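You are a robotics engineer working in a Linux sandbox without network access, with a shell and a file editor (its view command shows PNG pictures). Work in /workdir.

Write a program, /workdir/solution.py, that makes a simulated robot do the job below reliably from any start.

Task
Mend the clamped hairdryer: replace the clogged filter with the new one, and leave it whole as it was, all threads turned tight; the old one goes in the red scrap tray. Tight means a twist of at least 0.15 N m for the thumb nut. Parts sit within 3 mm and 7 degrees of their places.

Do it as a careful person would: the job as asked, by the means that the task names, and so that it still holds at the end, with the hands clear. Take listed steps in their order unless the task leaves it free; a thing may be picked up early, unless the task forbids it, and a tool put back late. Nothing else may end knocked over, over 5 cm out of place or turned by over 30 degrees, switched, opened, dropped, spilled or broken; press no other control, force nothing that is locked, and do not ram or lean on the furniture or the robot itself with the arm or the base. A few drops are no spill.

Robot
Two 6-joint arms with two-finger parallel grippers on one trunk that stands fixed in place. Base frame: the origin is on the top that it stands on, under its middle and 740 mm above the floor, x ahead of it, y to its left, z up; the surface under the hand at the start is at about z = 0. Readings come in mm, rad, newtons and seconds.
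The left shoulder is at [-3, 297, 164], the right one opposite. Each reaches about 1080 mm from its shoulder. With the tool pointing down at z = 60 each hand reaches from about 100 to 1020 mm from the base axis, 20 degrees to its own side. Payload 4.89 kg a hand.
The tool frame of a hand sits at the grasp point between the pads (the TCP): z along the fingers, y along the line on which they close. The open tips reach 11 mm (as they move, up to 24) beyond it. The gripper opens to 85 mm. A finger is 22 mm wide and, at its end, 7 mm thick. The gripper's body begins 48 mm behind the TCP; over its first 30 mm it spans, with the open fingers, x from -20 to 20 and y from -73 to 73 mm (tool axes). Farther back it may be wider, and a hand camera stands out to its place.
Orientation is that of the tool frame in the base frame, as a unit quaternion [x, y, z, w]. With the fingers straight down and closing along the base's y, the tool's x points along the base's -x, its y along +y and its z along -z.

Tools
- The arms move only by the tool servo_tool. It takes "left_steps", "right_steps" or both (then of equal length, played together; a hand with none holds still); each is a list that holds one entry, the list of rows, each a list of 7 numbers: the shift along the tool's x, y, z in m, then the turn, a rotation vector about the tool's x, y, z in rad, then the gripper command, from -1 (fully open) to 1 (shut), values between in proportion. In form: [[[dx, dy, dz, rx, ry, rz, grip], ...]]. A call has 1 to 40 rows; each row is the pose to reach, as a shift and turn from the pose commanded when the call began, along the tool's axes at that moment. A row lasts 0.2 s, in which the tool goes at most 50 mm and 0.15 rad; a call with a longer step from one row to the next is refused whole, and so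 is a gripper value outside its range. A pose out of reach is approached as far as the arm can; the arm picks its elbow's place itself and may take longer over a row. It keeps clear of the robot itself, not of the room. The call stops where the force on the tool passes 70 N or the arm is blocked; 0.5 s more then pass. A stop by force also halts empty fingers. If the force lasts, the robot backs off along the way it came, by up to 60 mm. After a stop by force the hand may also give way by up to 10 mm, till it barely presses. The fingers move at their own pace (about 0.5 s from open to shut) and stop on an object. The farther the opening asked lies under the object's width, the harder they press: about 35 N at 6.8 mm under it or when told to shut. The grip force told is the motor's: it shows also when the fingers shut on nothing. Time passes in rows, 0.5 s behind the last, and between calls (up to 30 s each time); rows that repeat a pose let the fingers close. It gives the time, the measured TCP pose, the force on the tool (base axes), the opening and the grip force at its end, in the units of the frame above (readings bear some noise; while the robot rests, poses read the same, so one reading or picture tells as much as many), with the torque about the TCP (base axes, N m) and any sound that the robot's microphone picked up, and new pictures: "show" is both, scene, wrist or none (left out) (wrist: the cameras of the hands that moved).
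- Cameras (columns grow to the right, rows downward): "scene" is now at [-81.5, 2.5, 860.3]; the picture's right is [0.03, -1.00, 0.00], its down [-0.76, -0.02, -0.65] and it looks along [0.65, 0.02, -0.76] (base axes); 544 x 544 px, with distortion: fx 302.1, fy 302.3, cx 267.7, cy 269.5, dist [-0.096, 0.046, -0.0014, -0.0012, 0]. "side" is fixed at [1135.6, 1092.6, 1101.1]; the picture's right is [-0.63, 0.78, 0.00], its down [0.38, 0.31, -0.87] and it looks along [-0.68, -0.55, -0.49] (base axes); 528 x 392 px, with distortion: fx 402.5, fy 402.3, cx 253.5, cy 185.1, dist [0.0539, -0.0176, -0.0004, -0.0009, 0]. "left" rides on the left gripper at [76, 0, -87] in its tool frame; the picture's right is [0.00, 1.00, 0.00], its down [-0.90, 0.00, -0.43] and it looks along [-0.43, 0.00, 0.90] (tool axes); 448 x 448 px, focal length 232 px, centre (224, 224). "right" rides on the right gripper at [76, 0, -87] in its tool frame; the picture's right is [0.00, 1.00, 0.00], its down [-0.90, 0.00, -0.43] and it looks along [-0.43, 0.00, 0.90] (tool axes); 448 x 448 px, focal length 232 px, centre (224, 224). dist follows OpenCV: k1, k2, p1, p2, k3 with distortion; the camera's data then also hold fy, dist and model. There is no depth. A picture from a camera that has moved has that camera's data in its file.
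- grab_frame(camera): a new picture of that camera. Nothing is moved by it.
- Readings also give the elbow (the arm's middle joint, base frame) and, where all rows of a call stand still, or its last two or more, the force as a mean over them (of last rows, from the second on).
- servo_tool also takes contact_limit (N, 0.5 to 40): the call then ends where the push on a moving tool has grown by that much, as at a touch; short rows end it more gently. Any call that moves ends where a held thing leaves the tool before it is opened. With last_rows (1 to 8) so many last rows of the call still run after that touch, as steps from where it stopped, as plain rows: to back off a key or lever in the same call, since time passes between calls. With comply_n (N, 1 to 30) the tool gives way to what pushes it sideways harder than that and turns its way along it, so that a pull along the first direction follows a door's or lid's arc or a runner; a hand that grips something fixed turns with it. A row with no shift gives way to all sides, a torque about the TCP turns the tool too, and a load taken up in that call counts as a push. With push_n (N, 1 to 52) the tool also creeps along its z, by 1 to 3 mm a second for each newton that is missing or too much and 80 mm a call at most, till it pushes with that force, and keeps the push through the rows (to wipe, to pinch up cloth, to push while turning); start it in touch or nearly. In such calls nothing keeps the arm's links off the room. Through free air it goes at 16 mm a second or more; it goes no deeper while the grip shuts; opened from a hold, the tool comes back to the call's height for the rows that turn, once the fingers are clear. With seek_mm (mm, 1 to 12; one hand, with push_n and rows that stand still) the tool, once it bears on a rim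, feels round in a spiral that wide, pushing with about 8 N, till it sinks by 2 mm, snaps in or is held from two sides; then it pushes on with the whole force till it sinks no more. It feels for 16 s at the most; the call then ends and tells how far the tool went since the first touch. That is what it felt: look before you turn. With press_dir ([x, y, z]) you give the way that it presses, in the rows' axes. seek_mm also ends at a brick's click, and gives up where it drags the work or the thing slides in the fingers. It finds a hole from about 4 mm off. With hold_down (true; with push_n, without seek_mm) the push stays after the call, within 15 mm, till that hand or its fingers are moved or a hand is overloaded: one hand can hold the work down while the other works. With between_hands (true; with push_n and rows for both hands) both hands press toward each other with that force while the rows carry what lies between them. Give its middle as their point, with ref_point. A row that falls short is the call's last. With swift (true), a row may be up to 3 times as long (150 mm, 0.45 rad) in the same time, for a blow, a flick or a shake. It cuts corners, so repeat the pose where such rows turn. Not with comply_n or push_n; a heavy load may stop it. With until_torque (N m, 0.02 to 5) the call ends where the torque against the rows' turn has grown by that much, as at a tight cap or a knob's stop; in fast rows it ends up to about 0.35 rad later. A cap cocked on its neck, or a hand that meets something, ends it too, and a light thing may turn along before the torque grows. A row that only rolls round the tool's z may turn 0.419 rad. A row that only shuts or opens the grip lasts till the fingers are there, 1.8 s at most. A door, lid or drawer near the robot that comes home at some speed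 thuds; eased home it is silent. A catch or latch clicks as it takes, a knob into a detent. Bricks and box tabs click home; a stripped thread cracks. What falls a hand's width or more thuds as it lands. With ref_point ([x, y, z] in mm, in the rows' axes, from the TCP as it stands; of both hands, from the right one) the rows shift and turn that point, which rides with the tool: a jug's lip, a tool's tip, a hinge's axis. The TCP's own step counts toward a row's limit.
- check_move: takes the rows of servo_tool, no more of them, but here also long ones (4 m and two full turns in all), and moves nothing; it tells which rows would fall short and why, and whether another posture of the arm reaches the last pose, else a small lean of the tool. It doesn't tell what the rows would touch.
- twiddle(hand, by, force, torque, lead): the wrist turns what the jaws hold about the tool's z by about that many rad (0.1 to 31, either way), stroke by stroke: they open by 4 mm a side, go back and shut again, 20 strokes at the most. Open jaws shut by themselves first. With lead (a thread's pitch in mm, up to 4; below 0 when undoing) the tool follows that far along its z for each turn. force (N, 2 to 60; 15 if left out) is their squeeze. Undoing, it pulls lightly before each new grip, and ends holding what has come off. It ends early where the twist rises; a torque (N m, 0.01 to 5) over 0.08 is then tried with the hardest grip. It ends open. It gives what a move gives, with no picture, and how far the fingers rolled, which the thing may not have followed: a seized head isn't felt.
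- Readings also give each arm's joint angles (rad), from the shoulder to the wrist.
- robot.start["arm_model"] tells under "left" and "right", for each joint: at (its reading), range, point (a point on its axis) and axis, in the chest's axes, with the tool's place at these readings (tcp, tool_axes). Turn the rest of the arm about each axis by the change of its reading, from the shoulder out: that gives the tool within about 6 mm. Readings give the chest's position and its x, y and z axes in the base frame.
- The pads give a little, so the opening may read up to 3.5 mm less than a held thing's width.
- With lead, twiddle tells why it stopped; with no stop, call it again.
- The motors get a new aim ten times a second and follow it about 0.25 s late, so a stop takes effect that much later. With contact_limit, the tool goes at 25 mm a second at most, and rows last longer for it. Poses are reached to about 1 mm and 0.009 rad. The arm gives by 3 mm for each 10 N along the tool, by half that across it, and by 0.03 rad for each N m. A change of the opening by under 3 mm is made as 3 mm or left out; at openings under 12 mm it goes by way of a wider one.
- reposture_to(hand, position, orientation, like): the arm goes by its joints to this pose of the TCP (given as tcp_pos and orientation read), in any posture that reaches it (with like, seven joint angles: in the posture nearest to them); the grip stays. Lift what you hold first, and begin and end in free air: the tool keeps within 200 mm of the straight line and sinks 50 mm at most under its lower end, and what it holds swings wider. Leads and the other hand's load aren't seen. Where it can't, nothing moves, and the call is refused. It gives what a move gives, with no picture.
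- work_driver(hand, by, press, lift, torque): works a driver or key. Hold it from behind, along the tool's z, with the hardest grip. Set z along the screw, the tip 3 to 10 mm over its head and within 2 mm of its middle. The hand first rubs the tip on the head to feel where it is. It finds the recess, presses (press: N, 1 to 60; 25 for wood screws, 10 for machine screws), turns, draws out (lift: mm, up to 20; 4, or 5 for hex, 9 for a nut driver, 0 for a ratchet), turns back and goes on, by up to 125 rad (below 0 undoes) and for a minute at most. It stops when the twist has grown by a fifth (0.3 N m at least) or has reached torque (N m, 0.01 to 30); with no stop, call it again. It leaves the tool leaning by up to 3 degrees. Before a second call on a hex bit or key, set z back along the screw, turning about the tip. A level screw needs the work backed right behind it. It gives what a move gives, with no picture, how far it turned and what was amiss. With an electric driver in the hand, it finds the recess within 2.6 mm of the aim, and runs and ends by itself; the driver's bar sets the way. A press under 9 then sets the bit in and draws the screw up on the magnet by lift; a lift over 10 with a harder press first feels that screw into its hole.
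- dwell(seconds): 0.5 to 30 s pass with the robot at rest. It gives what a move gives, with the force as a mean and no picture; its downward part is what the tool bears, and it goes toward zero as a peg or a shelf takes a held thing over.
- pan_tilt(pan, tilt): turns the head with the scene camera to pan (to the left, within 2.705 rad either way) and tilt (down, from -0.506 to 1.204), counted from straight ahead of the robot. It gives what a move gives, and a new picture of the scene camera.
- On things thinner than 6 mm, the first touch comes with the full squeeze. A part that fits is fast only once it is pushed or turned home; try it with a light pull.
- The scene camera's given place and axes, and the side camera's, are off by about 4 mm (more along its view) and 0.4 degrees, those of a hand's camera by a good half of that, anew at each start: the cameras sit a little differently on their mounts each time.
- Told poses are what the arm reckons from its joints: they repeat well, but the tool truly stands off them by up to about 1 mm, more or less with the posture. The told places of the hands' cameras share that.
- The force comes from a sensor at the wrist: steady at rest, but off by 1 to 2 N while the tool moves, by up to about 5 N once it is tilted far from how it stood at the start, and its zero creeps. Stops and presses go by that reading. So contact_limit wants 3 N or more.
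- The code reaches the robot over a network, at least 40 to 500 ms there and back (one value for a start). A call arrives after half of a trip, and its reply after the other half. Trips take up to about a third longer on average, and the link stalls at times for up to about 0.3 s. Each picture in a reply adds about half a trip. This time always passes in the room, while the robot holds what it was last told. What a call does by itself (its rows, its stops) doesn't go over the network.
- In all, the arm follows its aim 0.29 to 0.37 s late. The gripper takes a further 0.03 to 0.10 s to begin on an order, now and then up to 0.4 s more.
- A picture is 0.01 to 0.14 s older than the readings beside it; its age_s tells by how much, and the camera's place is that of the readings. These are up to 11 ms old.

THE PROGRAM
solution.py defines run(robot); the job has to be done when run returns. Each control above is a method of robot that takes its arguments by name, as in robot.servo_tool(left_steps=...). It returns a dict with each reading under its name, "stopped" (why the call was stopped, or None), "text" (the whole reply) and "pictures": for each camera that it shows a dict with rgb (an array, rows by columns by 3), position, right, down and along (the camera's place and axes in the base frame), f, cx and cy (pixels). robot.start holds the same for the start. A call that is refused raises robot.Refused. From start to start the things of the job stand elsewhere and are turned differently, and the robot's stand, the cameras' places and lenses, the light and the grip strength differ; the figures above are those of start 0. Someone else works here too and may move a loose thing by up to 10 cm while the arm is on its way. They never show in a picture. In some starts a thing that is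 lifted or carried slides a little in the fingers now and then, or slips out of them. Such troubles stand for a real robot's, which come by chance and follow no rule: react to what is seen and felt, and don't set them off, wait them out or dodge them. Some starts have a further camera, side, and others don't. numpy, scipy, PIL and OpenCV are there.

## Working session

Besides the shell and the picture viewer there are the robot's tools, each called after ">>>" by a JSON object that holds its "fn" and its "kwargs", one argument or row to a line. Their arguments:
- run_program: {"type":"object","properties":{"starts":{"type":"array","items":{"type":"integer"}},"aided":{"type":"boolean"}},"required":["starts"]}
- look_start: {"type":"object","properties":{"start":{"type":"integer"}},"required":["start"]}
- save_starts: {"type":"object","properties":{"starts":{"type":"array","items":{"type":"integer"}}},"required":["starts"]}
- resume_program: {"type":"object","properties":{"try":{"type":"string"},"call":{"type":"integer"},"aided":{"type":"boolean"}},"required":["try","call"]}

Start 0 reads:
time: 0.0
left_tcp_pos: [372.8, 109.2, 459.0]
left_orientation: [-0.001, 1.0, 0.0, 0.0]
left_wrist_force: [-0.1, 0.2, 0.1]
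left_torque: [-0.03, -0.01, -0.01]
left_width: 85.1
left_grip_force: 0.1
left_joint angles: [0.475, -0.127, 0.0, 1.4, 1.272, 1.571, 0.475]
left_elbow: [7.8, 438.9, 586.1]
right_tcp_pos: [433.7, -192.2, 455.6]
right_orientation: [-0.001, 1.0, 0.0, 0.0]
right_wrist_force: [0.0, 0.0, 0.1]
right_torque: [0.0, -0.01, 0.0]
right_width: 85.1
right_grip_force: 0.1
right_joint angles: [0.236, -0.14, 0.0, 1.419, 1.279, 1.571, 0.236]
right_elbow: [1.0, -427.0, 584.9]
chest position: [0.1, 0.1, 164.1]
chest axes: [[1.0, 0.0004, 0.0], [-0.0004, 1.0, 0.0], [0.0, 0.0, 1.0]]
head pan, tilt: [0.033, 0.859]
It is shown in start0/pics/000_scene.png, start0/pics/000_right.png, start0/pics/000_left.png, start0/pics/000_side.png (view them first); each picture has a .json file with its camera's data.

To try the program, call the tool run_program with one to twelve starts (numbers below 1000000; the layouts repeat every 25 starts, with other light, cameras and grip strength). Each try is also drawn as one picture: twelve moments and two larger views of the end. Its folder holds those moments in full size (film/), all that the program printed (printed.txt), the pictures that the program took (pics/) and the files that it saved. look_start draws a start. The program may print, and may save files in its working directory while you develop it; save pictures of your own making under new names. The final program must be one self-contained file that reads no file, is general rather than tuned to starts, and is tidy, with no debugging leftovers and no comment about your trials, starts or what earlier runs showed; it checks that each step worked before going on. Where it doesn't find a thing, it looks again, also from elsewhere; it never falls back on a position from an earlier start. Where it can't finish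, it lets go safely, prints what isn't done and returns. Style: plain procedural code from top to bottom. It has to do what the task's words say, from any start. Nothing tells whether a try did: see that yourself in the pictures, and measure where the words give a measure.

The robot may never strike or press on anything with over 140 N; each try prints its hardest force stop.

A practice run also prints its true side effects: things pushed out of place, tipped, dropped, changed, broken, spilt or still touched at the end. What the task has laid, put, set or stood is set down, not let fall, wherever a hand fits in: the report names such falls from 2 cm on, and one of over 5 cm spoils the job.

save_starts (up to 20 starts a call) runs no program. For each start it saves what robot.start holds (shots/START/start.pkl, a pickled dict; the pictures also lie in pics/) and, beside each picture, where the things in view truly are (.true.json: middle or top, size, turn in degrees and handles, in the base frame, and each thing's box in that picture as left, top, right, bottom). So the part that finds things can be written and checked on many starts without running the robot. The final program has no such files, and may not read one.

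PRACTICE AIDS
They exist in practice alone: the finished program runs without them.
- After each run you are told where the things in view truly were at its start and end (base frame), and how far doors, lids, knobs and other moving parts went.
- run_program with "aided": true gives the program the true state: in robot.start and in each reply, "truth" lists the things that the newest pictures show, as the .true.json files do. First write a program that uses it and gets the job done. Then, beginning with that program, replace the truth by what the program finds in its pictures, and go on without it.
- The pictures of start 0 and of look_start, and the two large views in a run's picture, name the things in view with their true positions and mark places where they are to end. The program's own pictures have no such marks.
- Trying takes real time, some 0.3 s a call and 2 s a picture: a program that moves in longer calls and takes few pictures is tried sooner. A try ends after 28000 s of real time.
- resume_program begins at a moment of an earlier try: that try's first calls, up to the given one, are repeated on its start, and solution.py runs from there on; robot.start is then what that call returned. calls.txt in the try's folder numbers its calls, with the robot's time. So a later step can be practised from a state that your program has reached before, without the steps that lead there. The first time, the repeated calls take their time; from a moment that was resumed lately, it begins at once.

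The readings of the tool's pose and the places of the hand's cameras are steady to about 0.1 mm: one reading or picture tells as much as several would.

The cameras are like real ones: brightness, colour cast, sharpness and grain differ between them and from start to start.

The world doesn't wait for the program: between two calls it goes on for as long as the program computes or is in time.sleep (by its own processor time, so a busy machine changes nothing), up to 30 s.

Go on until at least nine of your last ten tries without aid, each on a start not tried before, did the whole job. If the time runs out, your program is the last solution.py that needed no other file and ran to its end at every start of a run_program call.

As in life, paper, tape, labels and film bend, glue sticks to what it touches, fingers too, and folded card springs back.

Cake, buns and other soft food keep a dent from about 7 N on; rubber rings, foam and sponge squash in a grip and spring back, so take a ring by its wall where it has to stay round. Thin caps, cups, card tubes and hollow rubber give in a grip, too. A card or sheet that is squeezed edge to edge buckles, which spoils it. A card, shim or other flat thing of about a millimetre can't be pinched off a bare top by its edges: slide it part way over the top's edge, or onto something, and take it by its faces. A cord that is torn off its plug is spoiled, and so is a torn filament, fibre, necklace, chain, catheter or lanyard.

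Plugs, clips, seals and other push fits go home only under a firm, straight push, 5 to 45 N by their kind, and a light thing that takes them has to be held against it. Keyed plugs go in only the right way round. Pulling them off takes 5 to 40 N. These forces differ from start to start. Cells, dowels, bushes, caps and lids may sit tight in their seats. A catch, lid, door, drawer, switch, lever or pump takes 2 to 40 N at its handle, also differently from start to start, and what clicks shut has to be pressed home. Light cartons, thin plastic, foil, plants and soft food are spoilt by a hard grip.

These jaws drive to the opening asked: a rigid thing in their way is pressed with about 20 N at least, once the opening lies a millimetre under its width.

```bash
cd /workdir; ls -laR . | head -50; cat start0/pics/*.json; nproc; free -g; python3 -c "import cv2, scipy, numpy; print(cv2.__version__, scipy.__version__, numpy.__version__)"
```

```text
.:
total 16
drwxr-xr-x  4 agent agent 4096 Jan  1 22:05 .
drwxr-xr-x 22 root  root  4096 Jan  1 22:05 ..
drwxr-xr-x  2 agent agent 4096 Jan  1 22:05 pics
drwxr-xr-x  3 agent agent 4096 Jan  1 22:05 start0

./pics:
total 8
drwxr-xr-x 2 agent agent 4096 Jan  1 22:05 .
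drwxr-xr-x 4 agent agent 4096 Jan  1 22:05 ..

./start0:
total 12
drwxr-xr-x 3 agent agent 4096 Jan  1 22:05 .
drwxr-xr-x 4 agent agent 4096 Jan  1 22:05 ..
drwxr-xr-x 2 agent agent 4096 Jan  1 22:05 pics

./start0/pics:
total 1456
drwxr-xr-x 2 agent agent   4096 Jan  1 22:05 .
drwxr-xr-x 3 agent agent   4096 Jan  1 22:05 ..
-rw-r--r-- 1 agent agent    193 Jan  1  1970 000_left.json
-rw-r--r-- 1 agent agent 301745 Jan  1  1970 000_left.png
-rw-r--r-- 1 agent agent    193 Jan  1  1970 000_right.json
-rw-r--r-- 1 agent agent 343628 Jan  1  1970 000_right.png
-rw-r--r-- 1 agent agent    269 Jan  1  1970 000_scene.json
-rw-r--r-- 1 agent agent 462002 Jan  1  1970 000_scene.png
-rw-r--r-- 1 agent agent    278 Jan  1  1970 000_side.json
-rw-r--r-- 1 agent agent 356317 Jan  1  1970 000_side.png
{"position": [296.4, 108.8, 546.6], "right": [-0.0012, 1.0, -0.0017], "down": [0.9028, 0.0018, 0.4301], "along": [0.4301, -0.001, -0.9028], "f": 232.5, "cx": 224.0, "cy": 224.0, "age_s": 0.034}{"position": [357.2, -191.8, 541.0], "right": [-0.001, 1.0, -0.001], "down": [0.9024, 0.0014, 0.4307], "along": [0.4307, -0.0004, -0.9024], "f": 232.5, "cx": 224.0, "cy": 224.0, "age_s": 0.054}{"position": [-81.5, 2.5, 860.3], "right": [0.0327, -0.9995, 0.0], "down": [-0.7566, -0.0248, -0.6534], "along": [0.653, 0.0214, -0.757], "f": 302.1, "cx": 267.7, "cy": 269.5, "fy": 302.3, "dist": [-0.096, 0.046, -0.0014, -0.0012, 0], "model": "radial", "age_s": 0.039}{"position": [1135.6, 1092.6, 1101.1], "right": [-0.6287, 0.7776, 0.0], "down": [0.3806, 0.3077, -0.8721], "along": [-0.6781, -0.5483, -0.4894], "f": 402.5, "cx": 253.5, "cy": 185.1, "fy": 402.3, "dist": [0.0539, -0.0176, -0.0004, -0.0009, 0], "model": "radial", "age_s": 0.026}2
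               total        used        free      shared  buff/cache   available
Mem:               3           0           3           0           0           3
Swap:              0           0           0
4.12.0 1.16.1 2.3.5
```

View /workdir/start0/pics/000_scene.png

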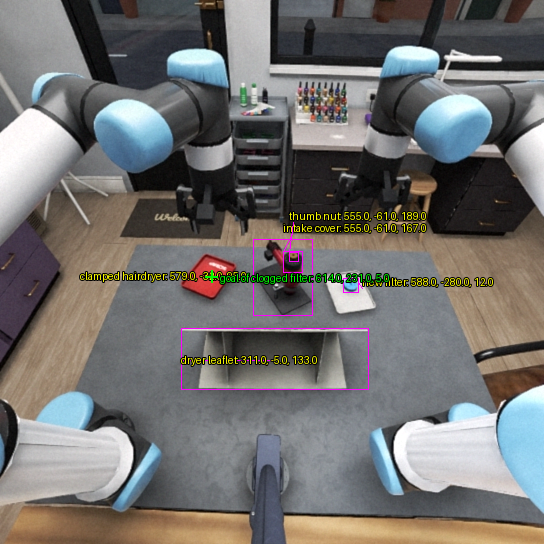

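View /workdir/start0/pics/000_right.png

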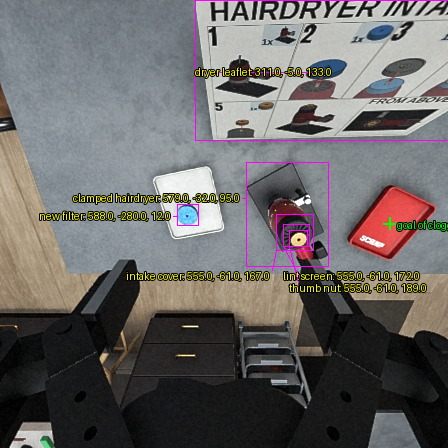

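View /workdir/start0/pics/000_left.png

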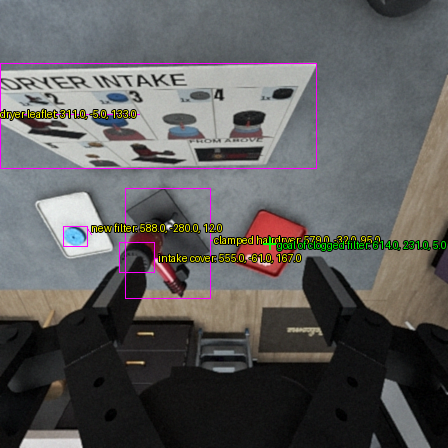

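View /workdir/start0/pics/000_side.png

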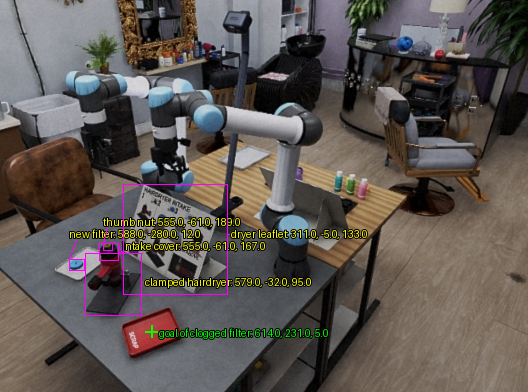

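>>> {"fn": "save_starts", "kwargs": {
  "starts": [0,1,2,3,4,5,6,7,8,9,10,11,12]
}}

```text
shots/0: start.pkl, pics/000_scene.true.json, pics/000_right.true.json, pics/000_left.true.json, pics/000_side.true.json
shots/1: start.pkl, pics/000_scene.true.json, pics/000_right.true.json, pics/000_left.true.json, pics/000_side.true.json
shots/2: start.pkl, pics/000_scene.true.json, pics/000_right.true.json, pics/000_left.true.json, pics/000_side.true.json
shots/3: start.pkl, pics/000_scene.true.json, pics/000_right.true.json, pics/000_left.true.json, pics/000_side.true.json
start 4: the simulator could not run this start; take another
shots/5: start.pkl, pics/000_scene.true.json, pics/000_right.true.json, pics/000_left.true.json, pics/000_side.true.json
shots/6: start.pkl, pics/000_scene.true.json, pics/000_right.true.json, pics/000_left.true.json, pics/000_side.true.json
shots/7: start.pkl, pics/000_scene.true.json, pics/000_right.true.json, pics/000_left.true.json, pics/000_side.true.json
shots/8: start.pkl, pics/000_scene.true.json, pics/000_right.true.json, pics/000_left.true.json, pics/000_side.true.json
shots/9: start.pkl, pics/000_scene.true.json, pics/000_right.true.json, pics/000_left.true.json, pics/000_side.true.json
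shots/10: start.pkl, pics/000_scene.true.json, pics/000_right.true.json, pics/000_left.true.json, pics/000_side.true.json
shots/11: start.pkl, pics/000_scene.true.json, pics/000_right.true.json, pics/000_left.true.json, pics/000_side.true.json
shots/12: start.pkl, pics/000_scene.true.json, pics/000_right.true.json, pics/000_left.true.json, pics/000_side.true.json
```

>>> {"fn": "save_starts", "kwargs": {
  "starts": [13,14,15,16,17,18,19,20,21,22,23,24,29]
}}

```text
shots/13: start.pkl, pics/000_scene.true.json, pics/000_right.true.json, pics/000_left.true.json, pics/000_side.true.json
shots/14: start.pkl, pics/000_scene.true.json, pics/000_right.true.json, pics/000_left.true.json, pics/000_side.true.json
shots/15: start.pkl, pics/000_scene.true.json, pics/000_right.true.json, pics/000_left.true.json, pics/000_side.true.json
shots/16: start.pkl, pics/000_scene.true.json, pics/000_right.true.json, pics/000_left.true.json, pics/000_side.true.json
shots/17: start.pkl, pics/000_scene.true.json, pics/000_right.true.json, pics/000_left.true.json, pics/000_side.true.json
shots/18: start.pkl, pics/000_scene.true.json, pics/000_right.true.json, pics/000_left.true.json, pics/000_side.true.json
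shots/19: start.pkl, pics/000_scene.true.json, pics/000_right.true.json, pics/000_left.true.json, pics/000_side.true.json
shots/20: start.pkl, pics/000_scene.true.json, pics/000_right.true.json, pics/000_left.true.json, pics/000_side.true.json
shots/21: start.pkl, pics/000_scene.true.json, pics/000_right.true.json, pics/000_left.true.json, pics/000_side.true.json
shots/22: start.pkl, pics/000_scene.true.json, pics/000_right.true.json, pics/000_left.true.json, pics/000_side.true.json
shots/23: start.pkl, pics/000_scene.true.json, pics/000_right.true.json, pics/000_left.true.json, pics/000_side.true.json
shots/24: start.pkl, pics/000_scene.true.json, pics/000_right.true.json, pics/000_left.true.json, pics/000_side.true.json
start 29: the simulator could not run this start; take another
```

```bash
cd /workdir; ls shots/0 shots/0/pics; cat shots/0/pics/000_scene.true.json; echo; cat shots/0/pics/000_right.true.json; python3 -c "
import pickle
s=pickle.load(open('shots/0/start.pkl','rb'))
for k,v in s.items():
    if k=='pictures':
        for c,p in v.items(): print(c,{a:(b if a!='rgb' else b.shape) for a,b in p.items()})
    else: print(k,':',v)
"
```

```text
shots/0:
pics
start.pkl

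shots/0/pics:
000_left.json
000_left.png
000_left.true.json
000_right.json
000_right.png
000_right.true.json
000_scene.json
000_scene.png
000_scene.true.json
000_side.json
000_side.png
000_side.true.json
{"time_s": 0.0, "things": [{"name": "clamped hairdryer", "centre": [579.0, -32.0, 95.0], "size": [210.0, 120.0, 190.0], "yaw": 31.0, "tilt": 0, "foot_top_z": [0.0, 190.0], "box": [253, 239, 312, 315]}, {"name": "new filter", "centre": [588.0, -280.0, 12.0], "size": [52.0, 52.0, 15.0], "yaw": -76.0, "tilt": 0, "foot_top_z": [5.0, 20.0], "box": [343, 278, 358, 292]}, {"name": "lint screen", "centre": [555.0, -61.0, 172.0], "size": [52.0, 52.0, 10.0], "yaw": 31.0, "tilt": 0, "foot_top_z": [167.0, 177.0]}, {"name": "intake cover", "centre": [555.0, -61.0, 167.0], "size": [60.0, 60.0, 30.0], "yaw": 31.0, "tilt": 0, "foot_top_z": [152.0, 182.0], "box": [283, 251, 302, 272]}, {"name": "thumb nut", "centre": [555.0, -61.0, 189.0], "size": [27.0, 27.0, 14.0], "yaw": 31.0, "tilt": 0, "foot_top_z": [182.0, 196.0], "box": [289, 252, 298, 261]}, {"name": "red scrap tray", "top": [614.0, 231.0, 5.0], "size": [128.0, 158.0], "yaw": 67.0}, {"name": "dryer leaflet", "centre": [311.0, -5.0, 133.0], "size": [420.0, 193.0, 265.0], "yaw": 91.0, "tilt": 0, "foot_top_z": [0.0, 265.0], "box": [181, 328, 368, 389]}]}
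{"time_s": 0.0, "things": [{"name": "clamped hairdryer", "centre": [579.0, -32.0, 95.0], "size": [210.0, 120.0, 190.0], "yaw": 31.0, "tilt": 0, "foot_top_z": [0.0, 190.0], "box": [246, 162, 328, 266]}, {"name": "new filter", "centre": [588.0, -280.0, 12.0], "size": [52.0, 52.0, 15.0], "yaw": -76.0, "tilt": 0, "foot_top_z": [5.0, 20.0], "box": [177, 204, 198, 225]}, {"name": "lint screen", "centre": [555.0, -61.0, 172.0], "size": [52.0, 52.0, 10.0], "yaw": 31.0, "tilt": 0, "foot_top_z": [167.0, 177.0], "box": [283, 224, 309, 246]}, {"name": "intake cover", "centre": [555.0, -61.0, 167.0], "size": [60.0, 60.0, 30.0], "yaw": 31.0, "tilt": 0, "foot_top_z": [152.0, 182.0], "box": [276, 214, 313, 250]}, {"name": "thumb nut", "centre": [555.0, -61.0, 189.0], "size": [27.0, 27.0, 14.0], "yaw": 31.0, "tilt": 0, "foot_top_z": [182.0, 196.0], "box": [289, 230, 307, 246]}, {"name": "red scrap tray", "top": [614.0, 231.0, 5.0], "size": [128.0, 158.0], "yaw": 67.0}, {"name": "dryer leaflet", "centre": [311.0, -5.0, 133.0], "size": [420.0, 193.0, 265.0], "yaw": 91.0, "tilt": 0, "foot_top_z": [0.0, 265.0], "box": [195, 0, 448, 140]}]}stopped : None
text : time: 0.0
left_tcp_pos: [372.8, 109.2, 459.0]
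left_orientation: [-0.001, 1.0, 0.0, 0.0]
left_wrist_force: [-0.1, 0.2, 0.1]
left_torque: [-0.03, -0.01, -0.01]
left_width: 85.1
left_grip_force: 0.1
left_joint angles: [0.475, -0.127, 0.0, 1.4, 1.272, 1.571, 0.475]
left_elbow: [7.8, 438.9, 586.1]
right_tcp_pos: [433.7, -192.2, 455.6]
right_orientation: [-0.001, 1.0, 0.0, 0.0]
right_wrist_force: [0.0, 0.0, 0.1]
right_torque: [0.0, -0.01, 0.0]
right_width: 85.1
right_grip_force: 0.1
right_joint angles: [0.236, -0.14, 0.0, 1.419, 1.279, 1.571, 0.236]
right_elbow: [1.0, -427.0, 584.9]
chest position: [0.1, 0.1, 164.1]
chest axes: [[1.0, 0.0004, 0.0], [-0.0004, 1.0, 0.0], [0.0, 0.0, 1.0]]
head pan, tilt: [0.033, 0.859]
time : 0.0
left_tcp_pos : [372.8, 109.2, 459.0]
left_orientation : [-0.001, 1.0, 0.0, 0.0]
left_wrist_force : [-0.1, 0.2, 0.1]
left_torque : [-0.03, -0.01, -0.01]
left_width : 85.1
left_grip_force : 0.1
left_joint angles : [0.475, -0.127, 0.0, 1.4, 1.272, 1.571, 0.475]
left_elbow : [7.8, 438.9, 586.1]
right_tcp_pos : [433.7, -192.2, 455.6]
right_orientation : [-0.001, 1.0, 0.0, 0.0]
right_wrist_force : [0.0, 0.0, 0.1]
right_torque : [0.0, -0.01, 0.0]
right_width : 85.1
right_grip_force : 0.1
right_joint angles : [0.236, -0.14, 0.0, 1.419, 1.279, 1.571, 0.236]
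right_elbow : [1.0, -427.0, 584.9]
chest position : [0.1, 0.1, 164.1]
chest axes : [[1.0, 0.0004, 0.0], [-0.0004, 1.0, 0.0], [0.0, 0.0, 1.0]]
head pan, tilt : [0.033, 0.859]
scene {'position': array([-81.5,   2.5, 860.3]), 'right': array([ 0.0327, -0.9995,  0.    ]), 'down': array([-0.7566, -0.0248, -0.6534]), 'along': array([ 0.653 ,  0.0214, -0.757 ]), 'f': 302.1, 'cx': 267.7, 'cy': 269.5, 'fy': 302.3, 'dist': array([-0.096 ,  0.046 , -0.0014, -0.0012,  0.    ]), 'model': 'radial', 'age_s': 0.039, 'rgb': (544, 544, 3)}
right {'position': array([ 357.2, -191.8,  541. ]), 'right': array([-0.001,  1.   , -0.001]), 'down': array([0.9024, 0.0014, 0.4307]), 'along': array([ 4.307e-01, -4.000e-04, -9.024e-01]), 'f': 232.5, 'cx': 224.0, 'cy': 224.0, 'age_s': 0.054, 'rgb': (448, 448, 3)}
left {'position': array([296.4, 108.8, 546.6]), 'right': array([-0.0012,  1.    , -0.0017]), 'down': array([0.9028, 0.0018, 0.4301]), 'along': array([ 0.4301, -0.001 , -0.9028]), 'f': 232.5, 'cx': 224.0, 'cy': 224.0, 'age_s': 0.034, 'rgb': (448, 448, 3)}
side {'position': array([1135.6, 1092.6, 1101.1]), 'right': array([-0.6287,  0.7776,  0.    ]), 'down': array([ 0.3806,  0.3077, -0.8721]), 'along': array([-0.6781, -0.5483, -0.4894]), 'f': 402.5, 'cx': 253.5, 'cy': 185.1, 'fy': 402.3, 'dist': array([ 0.0539, -0.0176, -0.0004, -0.0009,  0.    ]), 'model': 'radial', 'age_s': 0.026, 'rgb': (392, 528, 3)}
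arm_model : {'left': {'at': [0.47386, -0.12793, 0.00017, 1.3994, 1.27147, 1.57045, 0.47473], 'range': [[-2.96706, 2.96706], [-1.65806, 1.95477], [0.0, 0.0], [0.03491, 2.86234], [-1.15192, 4.76475], [-2.96706, 2.96706], [-3.05433, 3.05433]], 'point': [[60.0, 420.0, 0.0], [-3.0, 297.2, 0.0], [-3.0, 297.2, 0.0], [8.5, 438.5, 421.6], [341.8, 267.6, 537.2], [283.9, 154.6, 537.2], [372.8, 108.9, 437.2]], 'axis': [[0.0, 0.0, -1.0], [0.4563, 0.8898, 0.0], [0.0, 0.0, 0.0], [0.4563, 0.8898, 0.0], [-0.4563, -0.8898, 0.0], [0.8898, -0.4563, 0.0002], [0.0, 0.0004, 1.0]], 'slides': [False, False, False, False, False, False, False], 'tcp': [372.8, 108.9, 295.2], 'tool_axes': [[-1.0, -0.0008, 0.0], [-0.0008, 1.0, -0.0004], [0.0, -0.0004, -1.0]]}, 'right': {'at': [0.23562, -0.13963, 0.0, 1.41878, 1.27968, 1.57045, 0.23492], 'range': [[-2.96706, 2.96706], [-1.65806, 1.95477], [0.0, 0.0], [0.03491, 2.86234], [-1.15192, 4.76475], [-2.96706, 2.96706], [-3.05433, 3.05433]], 'point': [[60.0, -420.0, 0.0], [27.8, -285.8, 0.0], [27.8, -285.8, 0.0], [0.9, -427.0, 420.9], [365.9, -339.4, 533.6], [336.3, -215.9, 533.6], [433.6, -192.5, 433.6]], 'axis': [[0.0, 0.0, 1.0], [-0.2334, 0.9724, 0.0], [0.0, 0.0, 0.0], [-0.2334, 0.9724, 0.0], [0.2334, -0.9724, 0.0], [-0.9724, -0.2334, -0.0004], [0.0003, 0.0004, -1.0]], 'slides': [False, False, False, False, False, False, False], 'tcp': [433.6, -192.4, 291.6], 'tool_axes': [[-1.0, -0.0007, -0.0003], [-0.0007, 1.0, 0.0004], [0.0003, 0.0004, -1.0]]}}
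```

```bash
cd /workdir; cat > tb.py <<'E'
import json,glob,pickle,os
for i in range(25):
    if not os.path.exists(f'shots/{i}/start.pkl'): continue
    T={}
    for f in glob.glob(f'shots/{i}/pics/*.true.json'):
        for t in json.load(open(f))['things']: T[t['name']]=t
    s=pickle.load(open(f'shots/{i}/start.pkl','rb'))
    print('==',i,s['left_tcp_pos'],s['right_tcp_pos'],s['chest position'],s['head pan, tilt'],list(s['pictures']), s['pictures']['scene']['position'], s['pictures']['left']['f'],s['pictures']['left']['rgb'].shape)
    for n,t in T.items(): print('   ',n,t.get('centre',t.get('top')),t['size'],t['yaw'],t.get('foot_top_z'))
E
python3 tb.py
```

```text
== 0 [372.8, 109.2, 459.0] [433.7, -192.2, 455.6] [0.1, 0.1, 164.1] [0.033, 0.859] ['scene', 'right', 'left', 'side'] [-81.5   2.5 860.3] 232.5 (448, 448, 3)
    clamped hairdryer [579.0, -32.0, 95.0] [210.0, 120.0, 190.0] 31.0 [0.0, 190.0]
    new filter [588.0, -280.0, 12.0] [52.0, 52.0, 15.0] -76.0 [5.0, 20.0]
    lint screen [555.0, -61.0, 172.0] [52.0, 52.0, 10.0] 31.0 [167.0, 177.0]
    intake cover [555.0, -61.0, 167.0] [60.0, 60.0, 30.0] 31.0 [152.0, 182.0]
    thumb nut [555.0, -61.0, 189.0] [27.0, 27.0, 14.0] 31.0 [182.0, 196.0]
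    red scrap tray [614.0, 231.0, 5.0] [128.0, 158.0] 67.0 None
    dryer leaflet [311.0, -5.0, 133.0] [420.0, 193.0, 265.0] 91.0 [0.0, 265.0]
== 1 [461.8, 111.8, 375.3] [451.9, -408.4, 369.8] [0.1, -0.2, 163.9] [-0.291, 0.78] ['scene', 'right', 'left', 'side'] [-81.  -23.7 866.6] 232.5 (448, 448, 3)
    clamped hairdryer [584.0, -142.0, 95.0] [210.0, 120.0, 190.0] 65.0 [0.0, 190.0]
    new filter [505.0, -346.0, 12.0] [52.0, 52.0, 15.0] -20.0 [5.0, 20.0]
    lint screen [580.0, -179.0, 172.0] [52.0, 52.0, 10.0] 65.0 [167.0, 177.0]
    intake cover [580.0, -179.0, 167.0] [60.0, 60.0, 30.0] 65.0 [152.0, 182.0]
    thumb nut [580.0, -179.0, 189.0] [27.0, 27.0, 14.0] 65.0 [182.0, 196.0]
    red scrap tray [545.0, 151.0, 11.0] [140.0, 170.0, 22.0] 79.0 [0.0, 22.0]
    spares tray [508.0, -390.0, 6.0] [140.0, 170.0, 12.0] 70.0 [0.0, 12.0]
    dryer leaflet [226.0, -67.0, 133.0] [420.0, 193.0, 265.0] 99.0 [0.0, 265.0]
== 2 [514.5, 223.8, 368.3] [508.6, -236.6, 363.3] [0.1, -0.0, 164.0] [0.15, 0.674] ['scene', 'right', 'left', 'side'] [-74.1  13.  875.5] 232.5 (448, 448, 3)
    clamped hairdryer [565.0, 48.0, 95.0] [210.0, 120.0, 190.0] 50.0 [0.0, 190.0]
    new filter [551.0, -260.0, 12.0] [52.0, 52.0, 15.0] -75.0 [5.0, 20.0]
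    lint screen [551.0, 13.0, 172.0] [52.0, 52.0, 10.0] 50.0 [167.0, 177.0]
    intake cover [551.0, 13.0, 167.0] [60.0, 60.0, 30.0] 50.0 [152.0, 182.0]
    thumb nut [551.0, 13.0, 189.0] [27.0, 27.0, 14.0] 50.0 [182.0, 196.0]
    red scrap tray [478.0, 299.0, 11.0] [140.0, 170.0, 22.0] 99.0 [0.0, 22.0]
    spares tray [547.0, -301.0, 6.0] [140.0, 170.0, 12.0] 94.0 [0.0, 12.0]
== 3 [463.3, 316.4, 446.2] [547.0, -127.8, 351.1] [-0.0, -0.1, 164.0] [0.098, 0.911] ['scene', 'right', 'left', 'side'] [-84.7   7.4 856.3] 232.5 (448, 448, 3)
    clamped hairdryer [420.0, 84.0, 95.0] [210.0, 120.0, 190.0] 77.0 [0.0, 190.0]
    new filter [467.0, -148.0, 12.0] [52.0, 52.0, 15.0] -102.0 [5.0, 20.0]
    lint screen [424.0, 47.0, 172.0] [52.0, 52.0, 10.0] 77.0 [167.0, 177.0]
    intake cover [424.0, 47.0, 167.0] [60.0, 60.0, 30.0] 77.0 [152.0, 182.0]
    thumb nut [424.0, 47.0, 189.0] [27.0, 27.0, 14.0] 77.0 [182.0, 196.0]
    red scrap tray [478.0, 348.0, 11.0] [140.0, 170.0, 22.0] 69.0 [0.0, 22.0]
    spares tray [492.0, -147.0, 6.0] [140.0, 170.0, 12.0] 69.0 [0.0, 12.0]
== 5 [497.6, 258.7, 374.8] [554.9, -212.6, 392.2] [-0.0, -0.0, 164.4] [0.07, 0.826] ['scene', 'right', 'left', 'side'] [-80.    5.6 862.9] 232.5 (448, 448, 3)
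    clamped hairdryer [613.0, 69.0, 95.0] [210.0, 120.0, 190.0] 57.0 [0.0, 190.0]
    new filter [532.0, -276.0, 12.0] [52.0, 52.0, 15.0] 73.0 [5.0, 20.0]
    lint screen [604.0, 33.0, 172.0] [52.0, 52.0, 10.0] 57.0 [167.0, 177.0]
    intake cover [604.0, 33.0, 167.0] [60.0, 60.0, 30.0] 57.0 [152.0, 182.0]
    thumb nut [604.0, 33.0, 189.0] [27.0, 27.0, 14.0] 57.0 [182.0, 196.0]
    red scrap tray [588.0, 277.0, 11.0] [140.0, 170.0, 22.0] 91.0 [0.0, 22.0]
    spares tray [567.0, -285.0, 6.0] [140.0, 170.0, 12.0] 91.0 [0.0, 12.0]
    dryer leaflet [301.0, 26.0, 133.0] [420.0, 193.0, 265.0] 101.0 [0.0, 265.0]
== 6 [525.5, 196.2, 404.4] [476.3, -296.2, 387.6] [-0.1, 0.1, 164.0] [0.0, 0.85] ['scene', 'right', 'left', 'side'] [-81.  -0. 861.] 232.5 (448, 448, 3)
    clamped hairdryer [504.0, -25.0, 95.0] [210.0, 120.0, 190.0] 122.0 [0.0, 190.0]
    new filter [509.0, -329.0, 12.0] [52.0, 52.0, 15.0] 140.0 [5.0, 20.0]
    lint screen [532.0, -49.0, 172.0] [52.0, 52.0, 10.0] 122.0 [167.0, 177.0]
    intake cover [532.0, -49.0, 167.0] [60.0, 60.0, 30.0] 122.0 [152.0, 182.0]
    thumb nut [532.0, -49.0, 189.0] [27.0, 27.0, 14.0] 122.0 [182.0, 196.0]
    red scrap tray [501.0, 200.0, 11.0] [140.0, 170.0, 22.0] 88.0 [0.0, 22.0]
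    spares tray [548.0, -309.0, 6.0] [140.0, 170.0, 12.0] 92.0 [0.0, 12.0]
== 7 [528.2, 189.2, 393.4] [493.8, -266.5, 428.2] [0.1, -0.0, 164.0] [-0.003, 1.082] ['scene', 'right', 'left', 'side'] [-9.510e+01 -2.000e-01  8.442e+02] 232.5 (448, 448, 3)
    clamped hairdryer [514.0, -11.0, 95.0] [210.0, 120.0, 190.0] 87.0 [0.0, 190.0]
    new filter [489.0, -305.0, 12.0] [52.0, 52.0, 15.0] 92.0 [5.0, 20.0]
    lint screen [524.0, -46.0, 172.0] [52.0, 52.0, 10.0] 87.0 [167.0, 177.0]
    intake cover [524.0, -46.0, 167.0] [60.0, 60.0, 30.0] 87.0 [152.0, 182.0]
    thumb nut [524.0, -46.0, 189.0] [27.0, 27.0, 14.0] 87.0 [182.0, 196.0]
    red scrap tray [451.0, 208.0, 11.0] [140.0, 170.0, 22.0] 92.0 [0.0, 22.0]
    spares tray [520.0, -304.0, 6.0] [140.0, 170.0, 12.0] 103.0 [0.0, 12.0]
== 8 [438.0, 182.6, 455.4] [484.9, -280.9, 371.8] [0.0, 0.1, 164.1] [0.105, 0.906] ['scene', 'right', 'left', 'side'] [-84.5   8.  856.6] 232.5 (448, 448, 3)
    clamped hairdryer [528.0, -52.0, 95.0] [210.0, 120.0, 190.0] 34.0 [0.0, 190.0]
    new filter [495.0, -234.0, 12.0] [52.0, 52.0, 15.0] 158.0 [5.0, 20.0]
    lint screen [506.0, -81.0, 172.0] [52.0, 52.0, 10.0] 34.0 [167.0, 177.0]
    intake cover [506.0, -81.0, 167.0] [60.0, 60.0, 30.0] 34.0 [152.0, 182.0]
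    thumb nut [506.0, -81.0, 189.0] [27.0, 27.0, 14.0] 34.0 [182.0, 196.0]
    red scrap tray [517.0, 282.0, 5.0] [128.0, 158.0] 97.0 None
    spares tray [535.0, -277.0, 6.0] [140.0, 170.0, 12.0] 85.0 [0.0, 12.0]
== 9 [544.1, 138.0, 361.8] [513.9, -224.6, 390.0] [-0.1, 0.1, 164.1] [0.075, 0.749] ['scene', 'right', 'left', 'side'] [-76.4   6.3 869.2] 232.5 (448, 448, 3)
    clamped hairdryer [616.0, -42.0, 95.0] [210.0, 120.0, 190.0] 114.0 [0.0, 190.0]
    new filter [554.0, -304.0, 12.0] [52.0, 52.0, 15.0] -74.0 [5.0, 20.0]
    lint screen [641.0, -69.0, 172.0] [52.0, 52.0, 10.0] 114.0 [167.0, 177.0]
    intake cover [641.0, -69.0, 167.0] [60.0, 60.0, 30.0] 114.0 [152.0, 182.0]
    thumb nut [641.0, -69.0, 189.0] [27.0, 27.0, 14.0] 114.0 [182.0, 196.0]
    red scrap tray [592.0, 234.0, 11.0] [140.0, 170.0, 22.0] 86.0 [0.0, 22.0]
    dryer leaflet [298.0, 15.0, 133.0] [420.0, 193.0, 265.0] 100.0 [0.0, 265.0]
    spares tray [551.0, -289.0, 6.0] [140.0, 170.0, 12.0] 105.0 [0.0, 12.0]
== 10 [466.7, 88.2, 370.7] [461.1, -319.7, 425.9] [0.1, 0.0, 164.0] [-0.093, 0.873] ['scene', 'right', 'left', 'side'] [-82.6  -7.2 859.1] 232.5 (448, 448, 3)
    clamped hairdryer [552.0, -114.0, 95.0] [210.0, 120.0, 190.0] 65.0 [0.0, 190.0]
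    new filter [545.0, -364.0, 12.0] [52.0, 52.0, 15.0] 162.0 [5.0, 20.0]
    lint screen [548.0, -151.0, 172.0] [52.0, 52.0, 10.0] 65.0 [167.0, 177.0]
    intake cover [548.0, -151.0, 167.0] [60.0, 60.0, 30.0] 65.0 [152.0, 182.0]
    thumb nut [548.0, -151.0, 189.0] [27.0, 27.0, 14.0] 65.0 [182.0, 196.0]
    red scrap tray [494.0, 180.0, 11.0] [140.0, 170.0, 22.0] 115.0 [0.0, 22.0]
    dryer leaflet [238.0, -70.0, 133.0] [420.0, 193.0, 265.0] 91.0 [0.0, 265.0]
    spares tray [556.0, -397.0, 6.0] [140.0, 170.0, 12.0] 72.0 [0.0, 12.0]
== 11 [559.9, 33.0, 375.8] [428.0, -362.8, 398.4] [-0.1, 0.2, 164.2] [-0.18, 0.89] ['scene', 'right', 'left', 'side'] [-84.4 -13.7 857.8] 232.5 (448, 448, 3)
    clamped hairdryer [454.0, -114.0, 95.0] [210.0, 120.0, 190.0] 76.0 [0.0, 190.0]
    new filter [517.0, -332.0, 12.0] [52.0, 52.0, 15.0] 162.0 [5.0, 20.0]
    lint screen [457.0, -151.0, 172.0] [52.0, 52.0, 10.0] 76.0 [167.0, 177.0]
    intake cover [457.0, -151.0, 167.0] [60.0, 60.0, 30.0] 76.0 [152.0, 182.0]
    thumb nut [457.0, -151.0, 189.0] [27.0, 27.0, 14.0] 76.0 [182.0, 196.0]
    red scrap tray [511.0, 178.0, 11.0] [140.0, 170.0, 22.0] 89.0 [0.0, 22.0]
    spares tray [480.0, -371.0, 6.0] [140.0, 170.0, 12.0] 87.0 [0.0, 12.0]
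== 12 [444.3, 167.5, 453.9] [440.6, -176.4, 455.5] [0.1, 0.0, 164.2] [0.033, 0.754] ['scene', 'right', 'left', 'side'] [-76.5   2.7 868.7] 232.5 (448, 448, 3)
    clamped hairdryer [600.0, 9.0, 95.0] [210.0, 120.0, 190.0] 91.0 [0.0, 190.0]
    new filter [553.0, -233.0, 12.0] [52.0, 52.0, 15.0] -18.0 [5.0, 20.0]
    lint screen [612.0, -26.0, 172.0] [52.0, 52.0, 10.0] 91.0 [167.0, 177.0]
    intake cover [612.0, -26.0, 167.0] [60.0, 60.0, 30.0] 91.0 [152.0, 182.0]
    thumb nut [612.0, -26.0, 189.0] [27.0, 27.0, 14.0] 91.0 [182.0, 196.0]
    red scrap tray [529.0, 347.0, 5.0] [128.0, 158.0] 79.0 None
    dryer leaflet [270.0, 77.0, 133.0] [420.0, 193.0, 265.0] 94.0 [0.0, 265.0]
== 13 [458.6, 121.9, 410.1] [566.5, -334.3, 385.1] [0.1, -0.1, 164.0] [-0.288, 1.131] ['scene', 'right', 'left', 'side'] [-101.1  -17.4  841.1] 232.5 (448, 448, 3)
    clamped hairdryer [464.0, -52.0, 95.0] [210.0, 120.0, 190.0] 108.0 [0.0, 190.0]
    new filter [459.0, -371.0, 12.0] [52.0, 52.0, 15.0] -14.0 [5.0, 20.0]
    lint screen [486.0, -82.0, 172.0] [52.0, 52.0, 10.0] 108.0 [167.0, 177.0]
    intake cover [486.0, -82.0, 167.0] [60.0, 60.0, 30.0] 108.0 [152.0, 182.0]
    thumb nut [486.0, -82.0, 189.0] [27.0, 27.0, 14.0] 108.0 [182.0, 196.0]
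    red scrap tray [524.0, 178.0, 11.0] [140.0, 170.0, 22.0] 101.0 [0.0, 22.0]
    spares tray [515.0, -394.0, 6.0] [140.0, 170.0, 12.0] 109.0 [0.0, 12.0]
== 14 [446.4, 161.3, 415.5] [500.5, -325.3, 365.7] [0.1, 0.2, 164.0] [-0.164, 0.845] ['scene', 'right', 'left', 'side'] [-81.8 -13.  861.3] 232.5 (448, 448, 3)
    clamped hairdryer [602.0, -29.0, 95.0] [210.0, 120.0, 190.0] 41.0 [0.0, 190.0]
    new filter [588.0, -291.0, 12.0] [52.0, 52.0, 15.0] -161.0 [5.0, 20.0]
    lint screen [584.0, -61.0, 172.0] [52.0, 52.0, 10.0] 41.0 [167.0, 177.0]
    intake cover [584.0, -61.0, 167.0] [60.0, 60.0, 30.0] 41.0 [152.0, 182.0]
    thumb nut [584.0, -61.0, 189.0] [27.0, 27.0, 14.0] 41.0 [182.0, 196.0]
    red scrap tray [612.0, 232.0, 11.0] [140.0, 170.0, 22.0] 113.0 [0.0, 22.0]
    spares tray [624.0, -288.0, 6.0] [140.0, 170.0, 12.0] 81.0 [0.0, 12.0]
    dryer leaflet [264.0, -39.0, 133.0] [420.0, 193.0, 265.0] 71.0 [0.0, 265.0]
== 15 [440.8, 178.6, 436.7] [565.7, -328.6, 381.6] [-0.1, -0.2, 163.9] [-0.063, 0.735] ['scene', 'right', 'left', 'side'] [-75.8  -5.3 870.4] 232.5 (448, 448, 3)
    clamped hairdryer [533.0, -49.0, 95.0] [210.0, 120.0, 190.0] 92.0 [0.0, 190.0]
    new filter [528.0, -302.0, 12.0] [52.0, 52.0, 15.0] -38.0 [5.0, 20.0]
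    lint screen [546.0, -83.0, 172.0] [52.0, 52.0, 10.0] 92.0 [167.0, 177.0]
    intake cover [546.0, -83.0, 167.0] [60.0, 60.0, 30.0] 92.0 [152.0, 182.0]
    thumb nut [546.0, -83.0, 189.0] [27.0, 27.0, 14.0] 92.0 [182.0, 196.0]
    red scrap tray [511.0, 269.0, 11.0] [140.0, 170.0, 22.0] 91.0 [0.0, 22.0]
    spares tray [564.0, -286.0, 6.0] [140.0, 170.0, 12.0] 100.0 [0.0, 12.0]
    dryer leaflet [243.0, 42.0, 133.0] [420.0, 193.0, 265.0] 77.0 [0.0, 265.0]
== 16 [496.5, 260.3, 448.3] [513.4, -281.9, 433.5] [0.2, -0.1, 164.0] [0.136, 0.979] ['scene', 'right', 'left', 'side'] [-89.    9.7 851.2] 232.5 (448, 448, 3)
    clamped hairdryer [652.0, 137.0, 95.0] [210.0, 120.0, 190.0] 58.0 [0.0, 190.0]
    new filter [505.0, -173.0, 12.0] [52.0, 52.0, 15.0] -104.0 [5.0, 20.0]
    lint screen [643.0, 101.0, 172.0] [52.0, 52.0, 10.0] 58.0 [167.0, 177.0]
    intake cover [643.0, 101.0, 167.0] [60.0, 60.0, 30.0] 58.0 [152.0, 182.0]
    thumb nut [643.0, 101.0, 189.0] [27.0, 27.0, 14.0] 58.0 [182.0, 196.0]
    red scrap tray [553.0, 369.0, 5.0] [128.0, 158.0] 110.0 None
    dryer leaflet [288.0, 155.0, 133.0] [420.0, 193.0, 265.0] 94.0 [0.0, 265.0]
    spares tray [555.0, -174.0, 6.0] [140.0, 170.0, 12.0] 97.0 [0.0, 12.0]
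== 17 [472.0, 52.3, 428.7] [411.8, -380.4, 392.2] [-0.2, -0.1, 164.0] [-0.101, 0.894] ['scene', 'right', 'left', 'side'] [-83.8  -7.8 857.6] 232.5 (448, 448, 3)
    clamped hairdryer [522.0, -137.0, 95.0] [210.0, 120.0, 190.0] 110.0 [0.0, 190.0]
    new filter [572.0, -407.0, 12.0] [52.0, 52.0, 15.0] 174.0 [5.0, 20.0]
    lint screen [545.0, -166.0, 172.0] [52.0, 52.0, 10.0] 110.0 [167.0, 177.0]
    intake cover [545.0, -166.0, 167.0] [60.0, 60.0, 30.0] 110.0 [152.0, 182.0]
    thumb nut [545.0, -166.0, 189.0] [27.0, 27.0, 14.0] 110.0 [182.0, 196.0]
    red scrap tray [620.0, 177.0, 5.0] [128.0, 158.0] 104.0 None
    dryer leaflet [257.0, -133.0, 133.0] [420.0, 193.0, 265.0] 75.0 [0.0, 265.0]
    spares tray [602.0, -374.0, 6.0] [140.0, 170.0, 12.0] 117.0 [0.0, 12.0]
== 18 [465.9, 312.0, 375.3] [455.3, -134.7, 412.6] [-0.1, 0.1, 164.0] [0.136, 0.717] ['scene', 'right', 'left', 'side'] [-75.6  11.5 871.8] 232.5 (448, 448, 3)
    clamped hairdryer [508.0, 89.0, 95.0] [210.0, 120.0, 190.0] 90.0 [0.0, 190.0]
    new filter [574.0, -228.0, 12.0] [52.0, 52.0, 15.0] 49.0 [5.0, 20.0]
    lint screen [520.0, 54.0, 172.0] [52.0, 52.0, 10.0] 90.0 [167.0, 177.0]
    intake cover [520.0, 54.0, 167.0] [60.0, 60.0, 30.0] 90.0 [152.0, 182.0]
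    thumb nut [520.0, 54.0, 189.0] [27.0, 27.0, 14.0] 90.0 [182.0, 196.0]
    red scrap tray [527.0, 347.0, 11.0] [140.0, 170.0, 22.0] 86.0 [0.0, 22.0]
    dryer leaflet [286.0, 19.0, 133.0] [420.0, 193.0, 265.0] 98.0 [0.0, 265.0]
    spares tray [561.0, -188.0, 6.0] [140.0, 170.0, 12.0] 70.0 [0.0, 12.0]
== 19 [530.3, 309.3, 400.6] [512.6, -282.6, 401.1] [-0.1, -0.0, 164.0] [0.194, 0.906] ['scene', 'right', 'left', 'side'] [-85.4  14.6 856.6] 232.5 (448, 448, 3)
    clamped hairdryer [517.0, 103.0, 95.0] [210.0, 120.0, 190.0] 39.0 [0.0, 190.0]
    new filter [514.0, -114.0, 12.0] [52.0, 52.0, 15.0] 152.0 [5.0, 20.0]
    lint screen [498.0, 71.0, 172.0] [52.0, 52.0, 10.0] 39.0 [167.0, 177.0]
    intake cover [498.0, 71.0, 167.0] [60.0, 60.0, 30.0] 39.0 [152.0, 182.0]
    thumb nut [498.0, 71.0, 189.0] [27.0, 27.0, 14.0] 39.0 [182.0, 196.0]
    red scrap tray [527.0, 374.0, 11.0] [140.0, 170.0, 22.0] 98.0 [0.0, 22.0]
    spares tray [563.0, -113.0, 6.0] [140.0, 170.0, 12.0] 80.0 [0.0, 12.0]
== 20 [417.1, 228.2, 456.2] [533.9, -172.8, 373.2] [-0.0, 0.0, 164.0] [0.094, 0.895] ['scene', 'right', 'left', 'side'] [-83.8   7.2 857.5] 232.5 (448, 448, 3)
    clamped hairdryer [533.0, 51.0, 95.0] [210.0, 120.0, 190.0] 102.0 [0.0, 190.0]
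    new filter [545.0, -277.0, 12.0] [52.0, 52.0, 15.0] 72.0 [5.0, 20.0]
    lint screen [552.0, 19.0, 172.0] [52.0, 52.0, 10.0] 102.0 [167.0, 177.0]
    intake cover [552.0, 19.0, 167.0] [60.0, 60.0, 30.0] 102.0 [152.0, 182.0]
    thumb nut [552.0, 19.0, 189.0] [27.0, 27.0, 14.0] 102.0 [182.0, 196.0]
    red scrap tray [524.0, 263.0, 5.0] [128.0, 158.0] 85.0 None
    spares tray [531.0, -243.0, 6.0] [140.0, 170.0, 12.0] 95.0 [0.0, 12.0]
    dryer leaflet [217.0, -34.0, 133.0] [420.0, 193.0, 265.0] 99.0 [0.0, 265.0]
== 21 [543.1, 280.3, 412.5] [444.1, -168.1, 418.9] [-0.1, 0.1, 164.0] [0.077, 0.812] ['scene', 'right', 'left', 'side'] [-79.3   6.3 864.1] 232.5 (448, 448, 3)
    clamped hairdryer [519.0, 1.0, 95.0] [210.0, 120.0, 190.0] 134.0 [0.0, 190.0]
    new filter [532.0, -219.0, 12.0] [52.0, 52.0, 15.0] 123.0 [5.0, 20.0]
    lint screen [552.0, -16.0, 172.0] [52.0, 52.0, 10.0] 134.0 [167.0, 177.0]
    intake cover [552.0, -16.0, 167.0] [60.0, 60.0, 30.0] 134.0 [152.0, 182.0]
    thumb nut [552.0, -16.0, 189.0] [27.0, 27.0, 14.0] 134.0 [182.0, 196.0]
    red scrap tray [500.0, 239.0, 11.0] [140.0, 170.0, 22.0] 122.0 [0.0, 22.0]
    spares tray [495.0, -252.0, 6.0] [140.0, 170.0, 12.0] 97.0 [0.0, 12.0]
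    dryer leaflet [214.0, -24.0, 133.0] [420.0, 193.0, 265.0] 94.0 [0.0, 265.0]
== 22 [453.1, 141.7, 393.5] [537.3, -258.5, 394.0] [0.0, -0.0, 164.0] [0.126, 0.92] ['scene', 'right', 'left', 'side'] [-85.4   9.4 855.6] 232.5 (448, 448, 3)
    clamped hairdryer [543.0, 14.0, 95.0] [210.0, 120.0, 190.0] 53.0 [0.0, 190.0]
    new filter [562.0, -244.0, 12.0] [52.0, 52.0, 15.0] -118.0 [5.0, 20.0]
    lint screen [532.0, -21.0, 172.0] [52.0, 52.0, 10.0] 53.0 [167.0, 177.0]
    intake cover [532.0, -21.0, 167.0] [60.0, 60.0, 30.0] 53.0 [152.0, 182.0]
    thumb nut [532.0, -21.0, 189.0] [27.0, 27.0, 14.0] 53.0 [182.0, 196.0]
    red scrap tray [512.0, 233.0, 11.0] [140.0, 170.0, 22.0] 82.0 [0.0, 22.0]
    spares tray [524.0, -258.0, 6.0] [140.0, 170.0, 12.0] 77.0 [0.0, 12.0]
    dryer leaflet [235.0, -29.0, 133.0] [420.0, 193.0, 265.0] 102.0 [0.0, 265.0]
== 23 [501.6, 251.2, 440.3] [442.3, -172.4, 453.9] [0.0, -0.1, 164.0] [0.051, 0.792] ['scene', 'right', 'left', 'side'] [-78.3   4.1 865.5] 232.5 (448, 448, 3)
    clamped hairdryer [536.0, 31.0, 95.0] [210.0, 120.0, 190.0] 115.0 [0.0, 190.0]
    new filter [541.0, -257.0, 12.0] [52.0, 52.0, 15.0] -75.0 [5.0, 20.0]
    lint screen [562.0, 4.0, 172.0] [52.0, 52.0, 10.0] 115.0 [167.0, 177.0]
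    intake cover [562.0, 4.0, 167.0] [60.0, 60.0, 30.0] 115.0 [152.0, 182.0]
    thumb nut [562.0, 4.0, 189.0] [27.0, 27.0, 14.0] 115.0 [182.0, 196.0]
    red scrap tray [511.0, 311.0, 11.0] [140.0, 170.0, 22.0] 81.0 [0.0, 22.0]
== 24 [514.2, 224.7, 379.2] [530.4, -182.4, 375.7] [-0.2, -0.1, 164.1] [0.091, 0.864] ['scene', 'right', 'left', 'side'] [-82.1   7.1 859.9] 232.5 (448, 448, 3)
    clamped hairdryer [463.0, 33.0, 95.0] [210.0, 120.0, 190.0] 107.0 [0.0, 190.0]
    new filter [538.0, -272.0, 12.0] [52.0, 52.0, 15.0] -152.0 [5.0, 20.0]
    lint screen [485.0, 3.0, 172.0] [52.0, 52.0, 10.0] 107.0 [167.0, 177.0]
    intake cover [485.0, 3.0, 167.0] [60.0, 60.0, 30.0] 107.0 [152.0, 182.0]
    thumb nut [485.0, 3.0, 189.0] [27.0, 27.0, 14.0] 107.0 [182.0, 196.0]
    red scrap tray [542.0, 260.0, 11.0] [140.0, 170.0, 22.0] 81.0 [0.0, 22.0]
    spares tray [570.0, -297.0, 6.0] [140.0, 170.0, 12.0] 71.0 [0.0, 12.0]
```

```bash
cd /workdir; mkdir -p v; cat > mont.py <<'E'
import sys,cv2,numpy as np
def mont(files,out,cols=4,scale=1.0,labels=None,crop=None):
    ims=[]
    for i,f in enumerate(files):
        im=cv2.imread(f) if isinstance(f,str) else f
        if crop: im=im[crop[1]:crop[3],crop[0]:crop[2]]
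        im=cv2.resize(im,None,fx=scale,fy=scale,interpolation=cv2.INTER_CUBIC if scale>1 else cv2.INTER_AREA)
        l=labels[i] if labels else (f[-22:] if isinstance(f,str) else str(i))
        cv2.putText(im,str(l),(3,14),0,0.45,(0,255,255),1)
        ims.append(im)
    h=max(i.shape[0] for i in ims);w=max(i.shape[1] for i in ims)
    rows=(len(ims)+cols-1)//cols
    o=np.zeros((rows*h,cols*w,3),np.uint8)
    for k,im in enumerate(ims):
        r,c=divmod(k,cols);o[r*h:r*h+im.shape[0],c*w:c*w+im.shape[1]]=im
    cv2.imwrite(out,o)
if __name__=='__main__':
    mont(sys.argv[4:],sys.argv[1],int(sys.argv[2]),float(sys.argv[3]))
E
python3 mont.py v/a.png 4 0.8 shots/{0,1,2,3,5,6,7,8,9,10,11,12}/pics/000_scene.png
python3 mont.py v/b.png 4 0.9 shots/{0,1,2,3,5,6,7,8,9,10,11,12}/pics/000_right.png
python3 mont.py v/c.png 2 2 shots/0/pics/000_{right,left}.png
```

```text
(no output)
```

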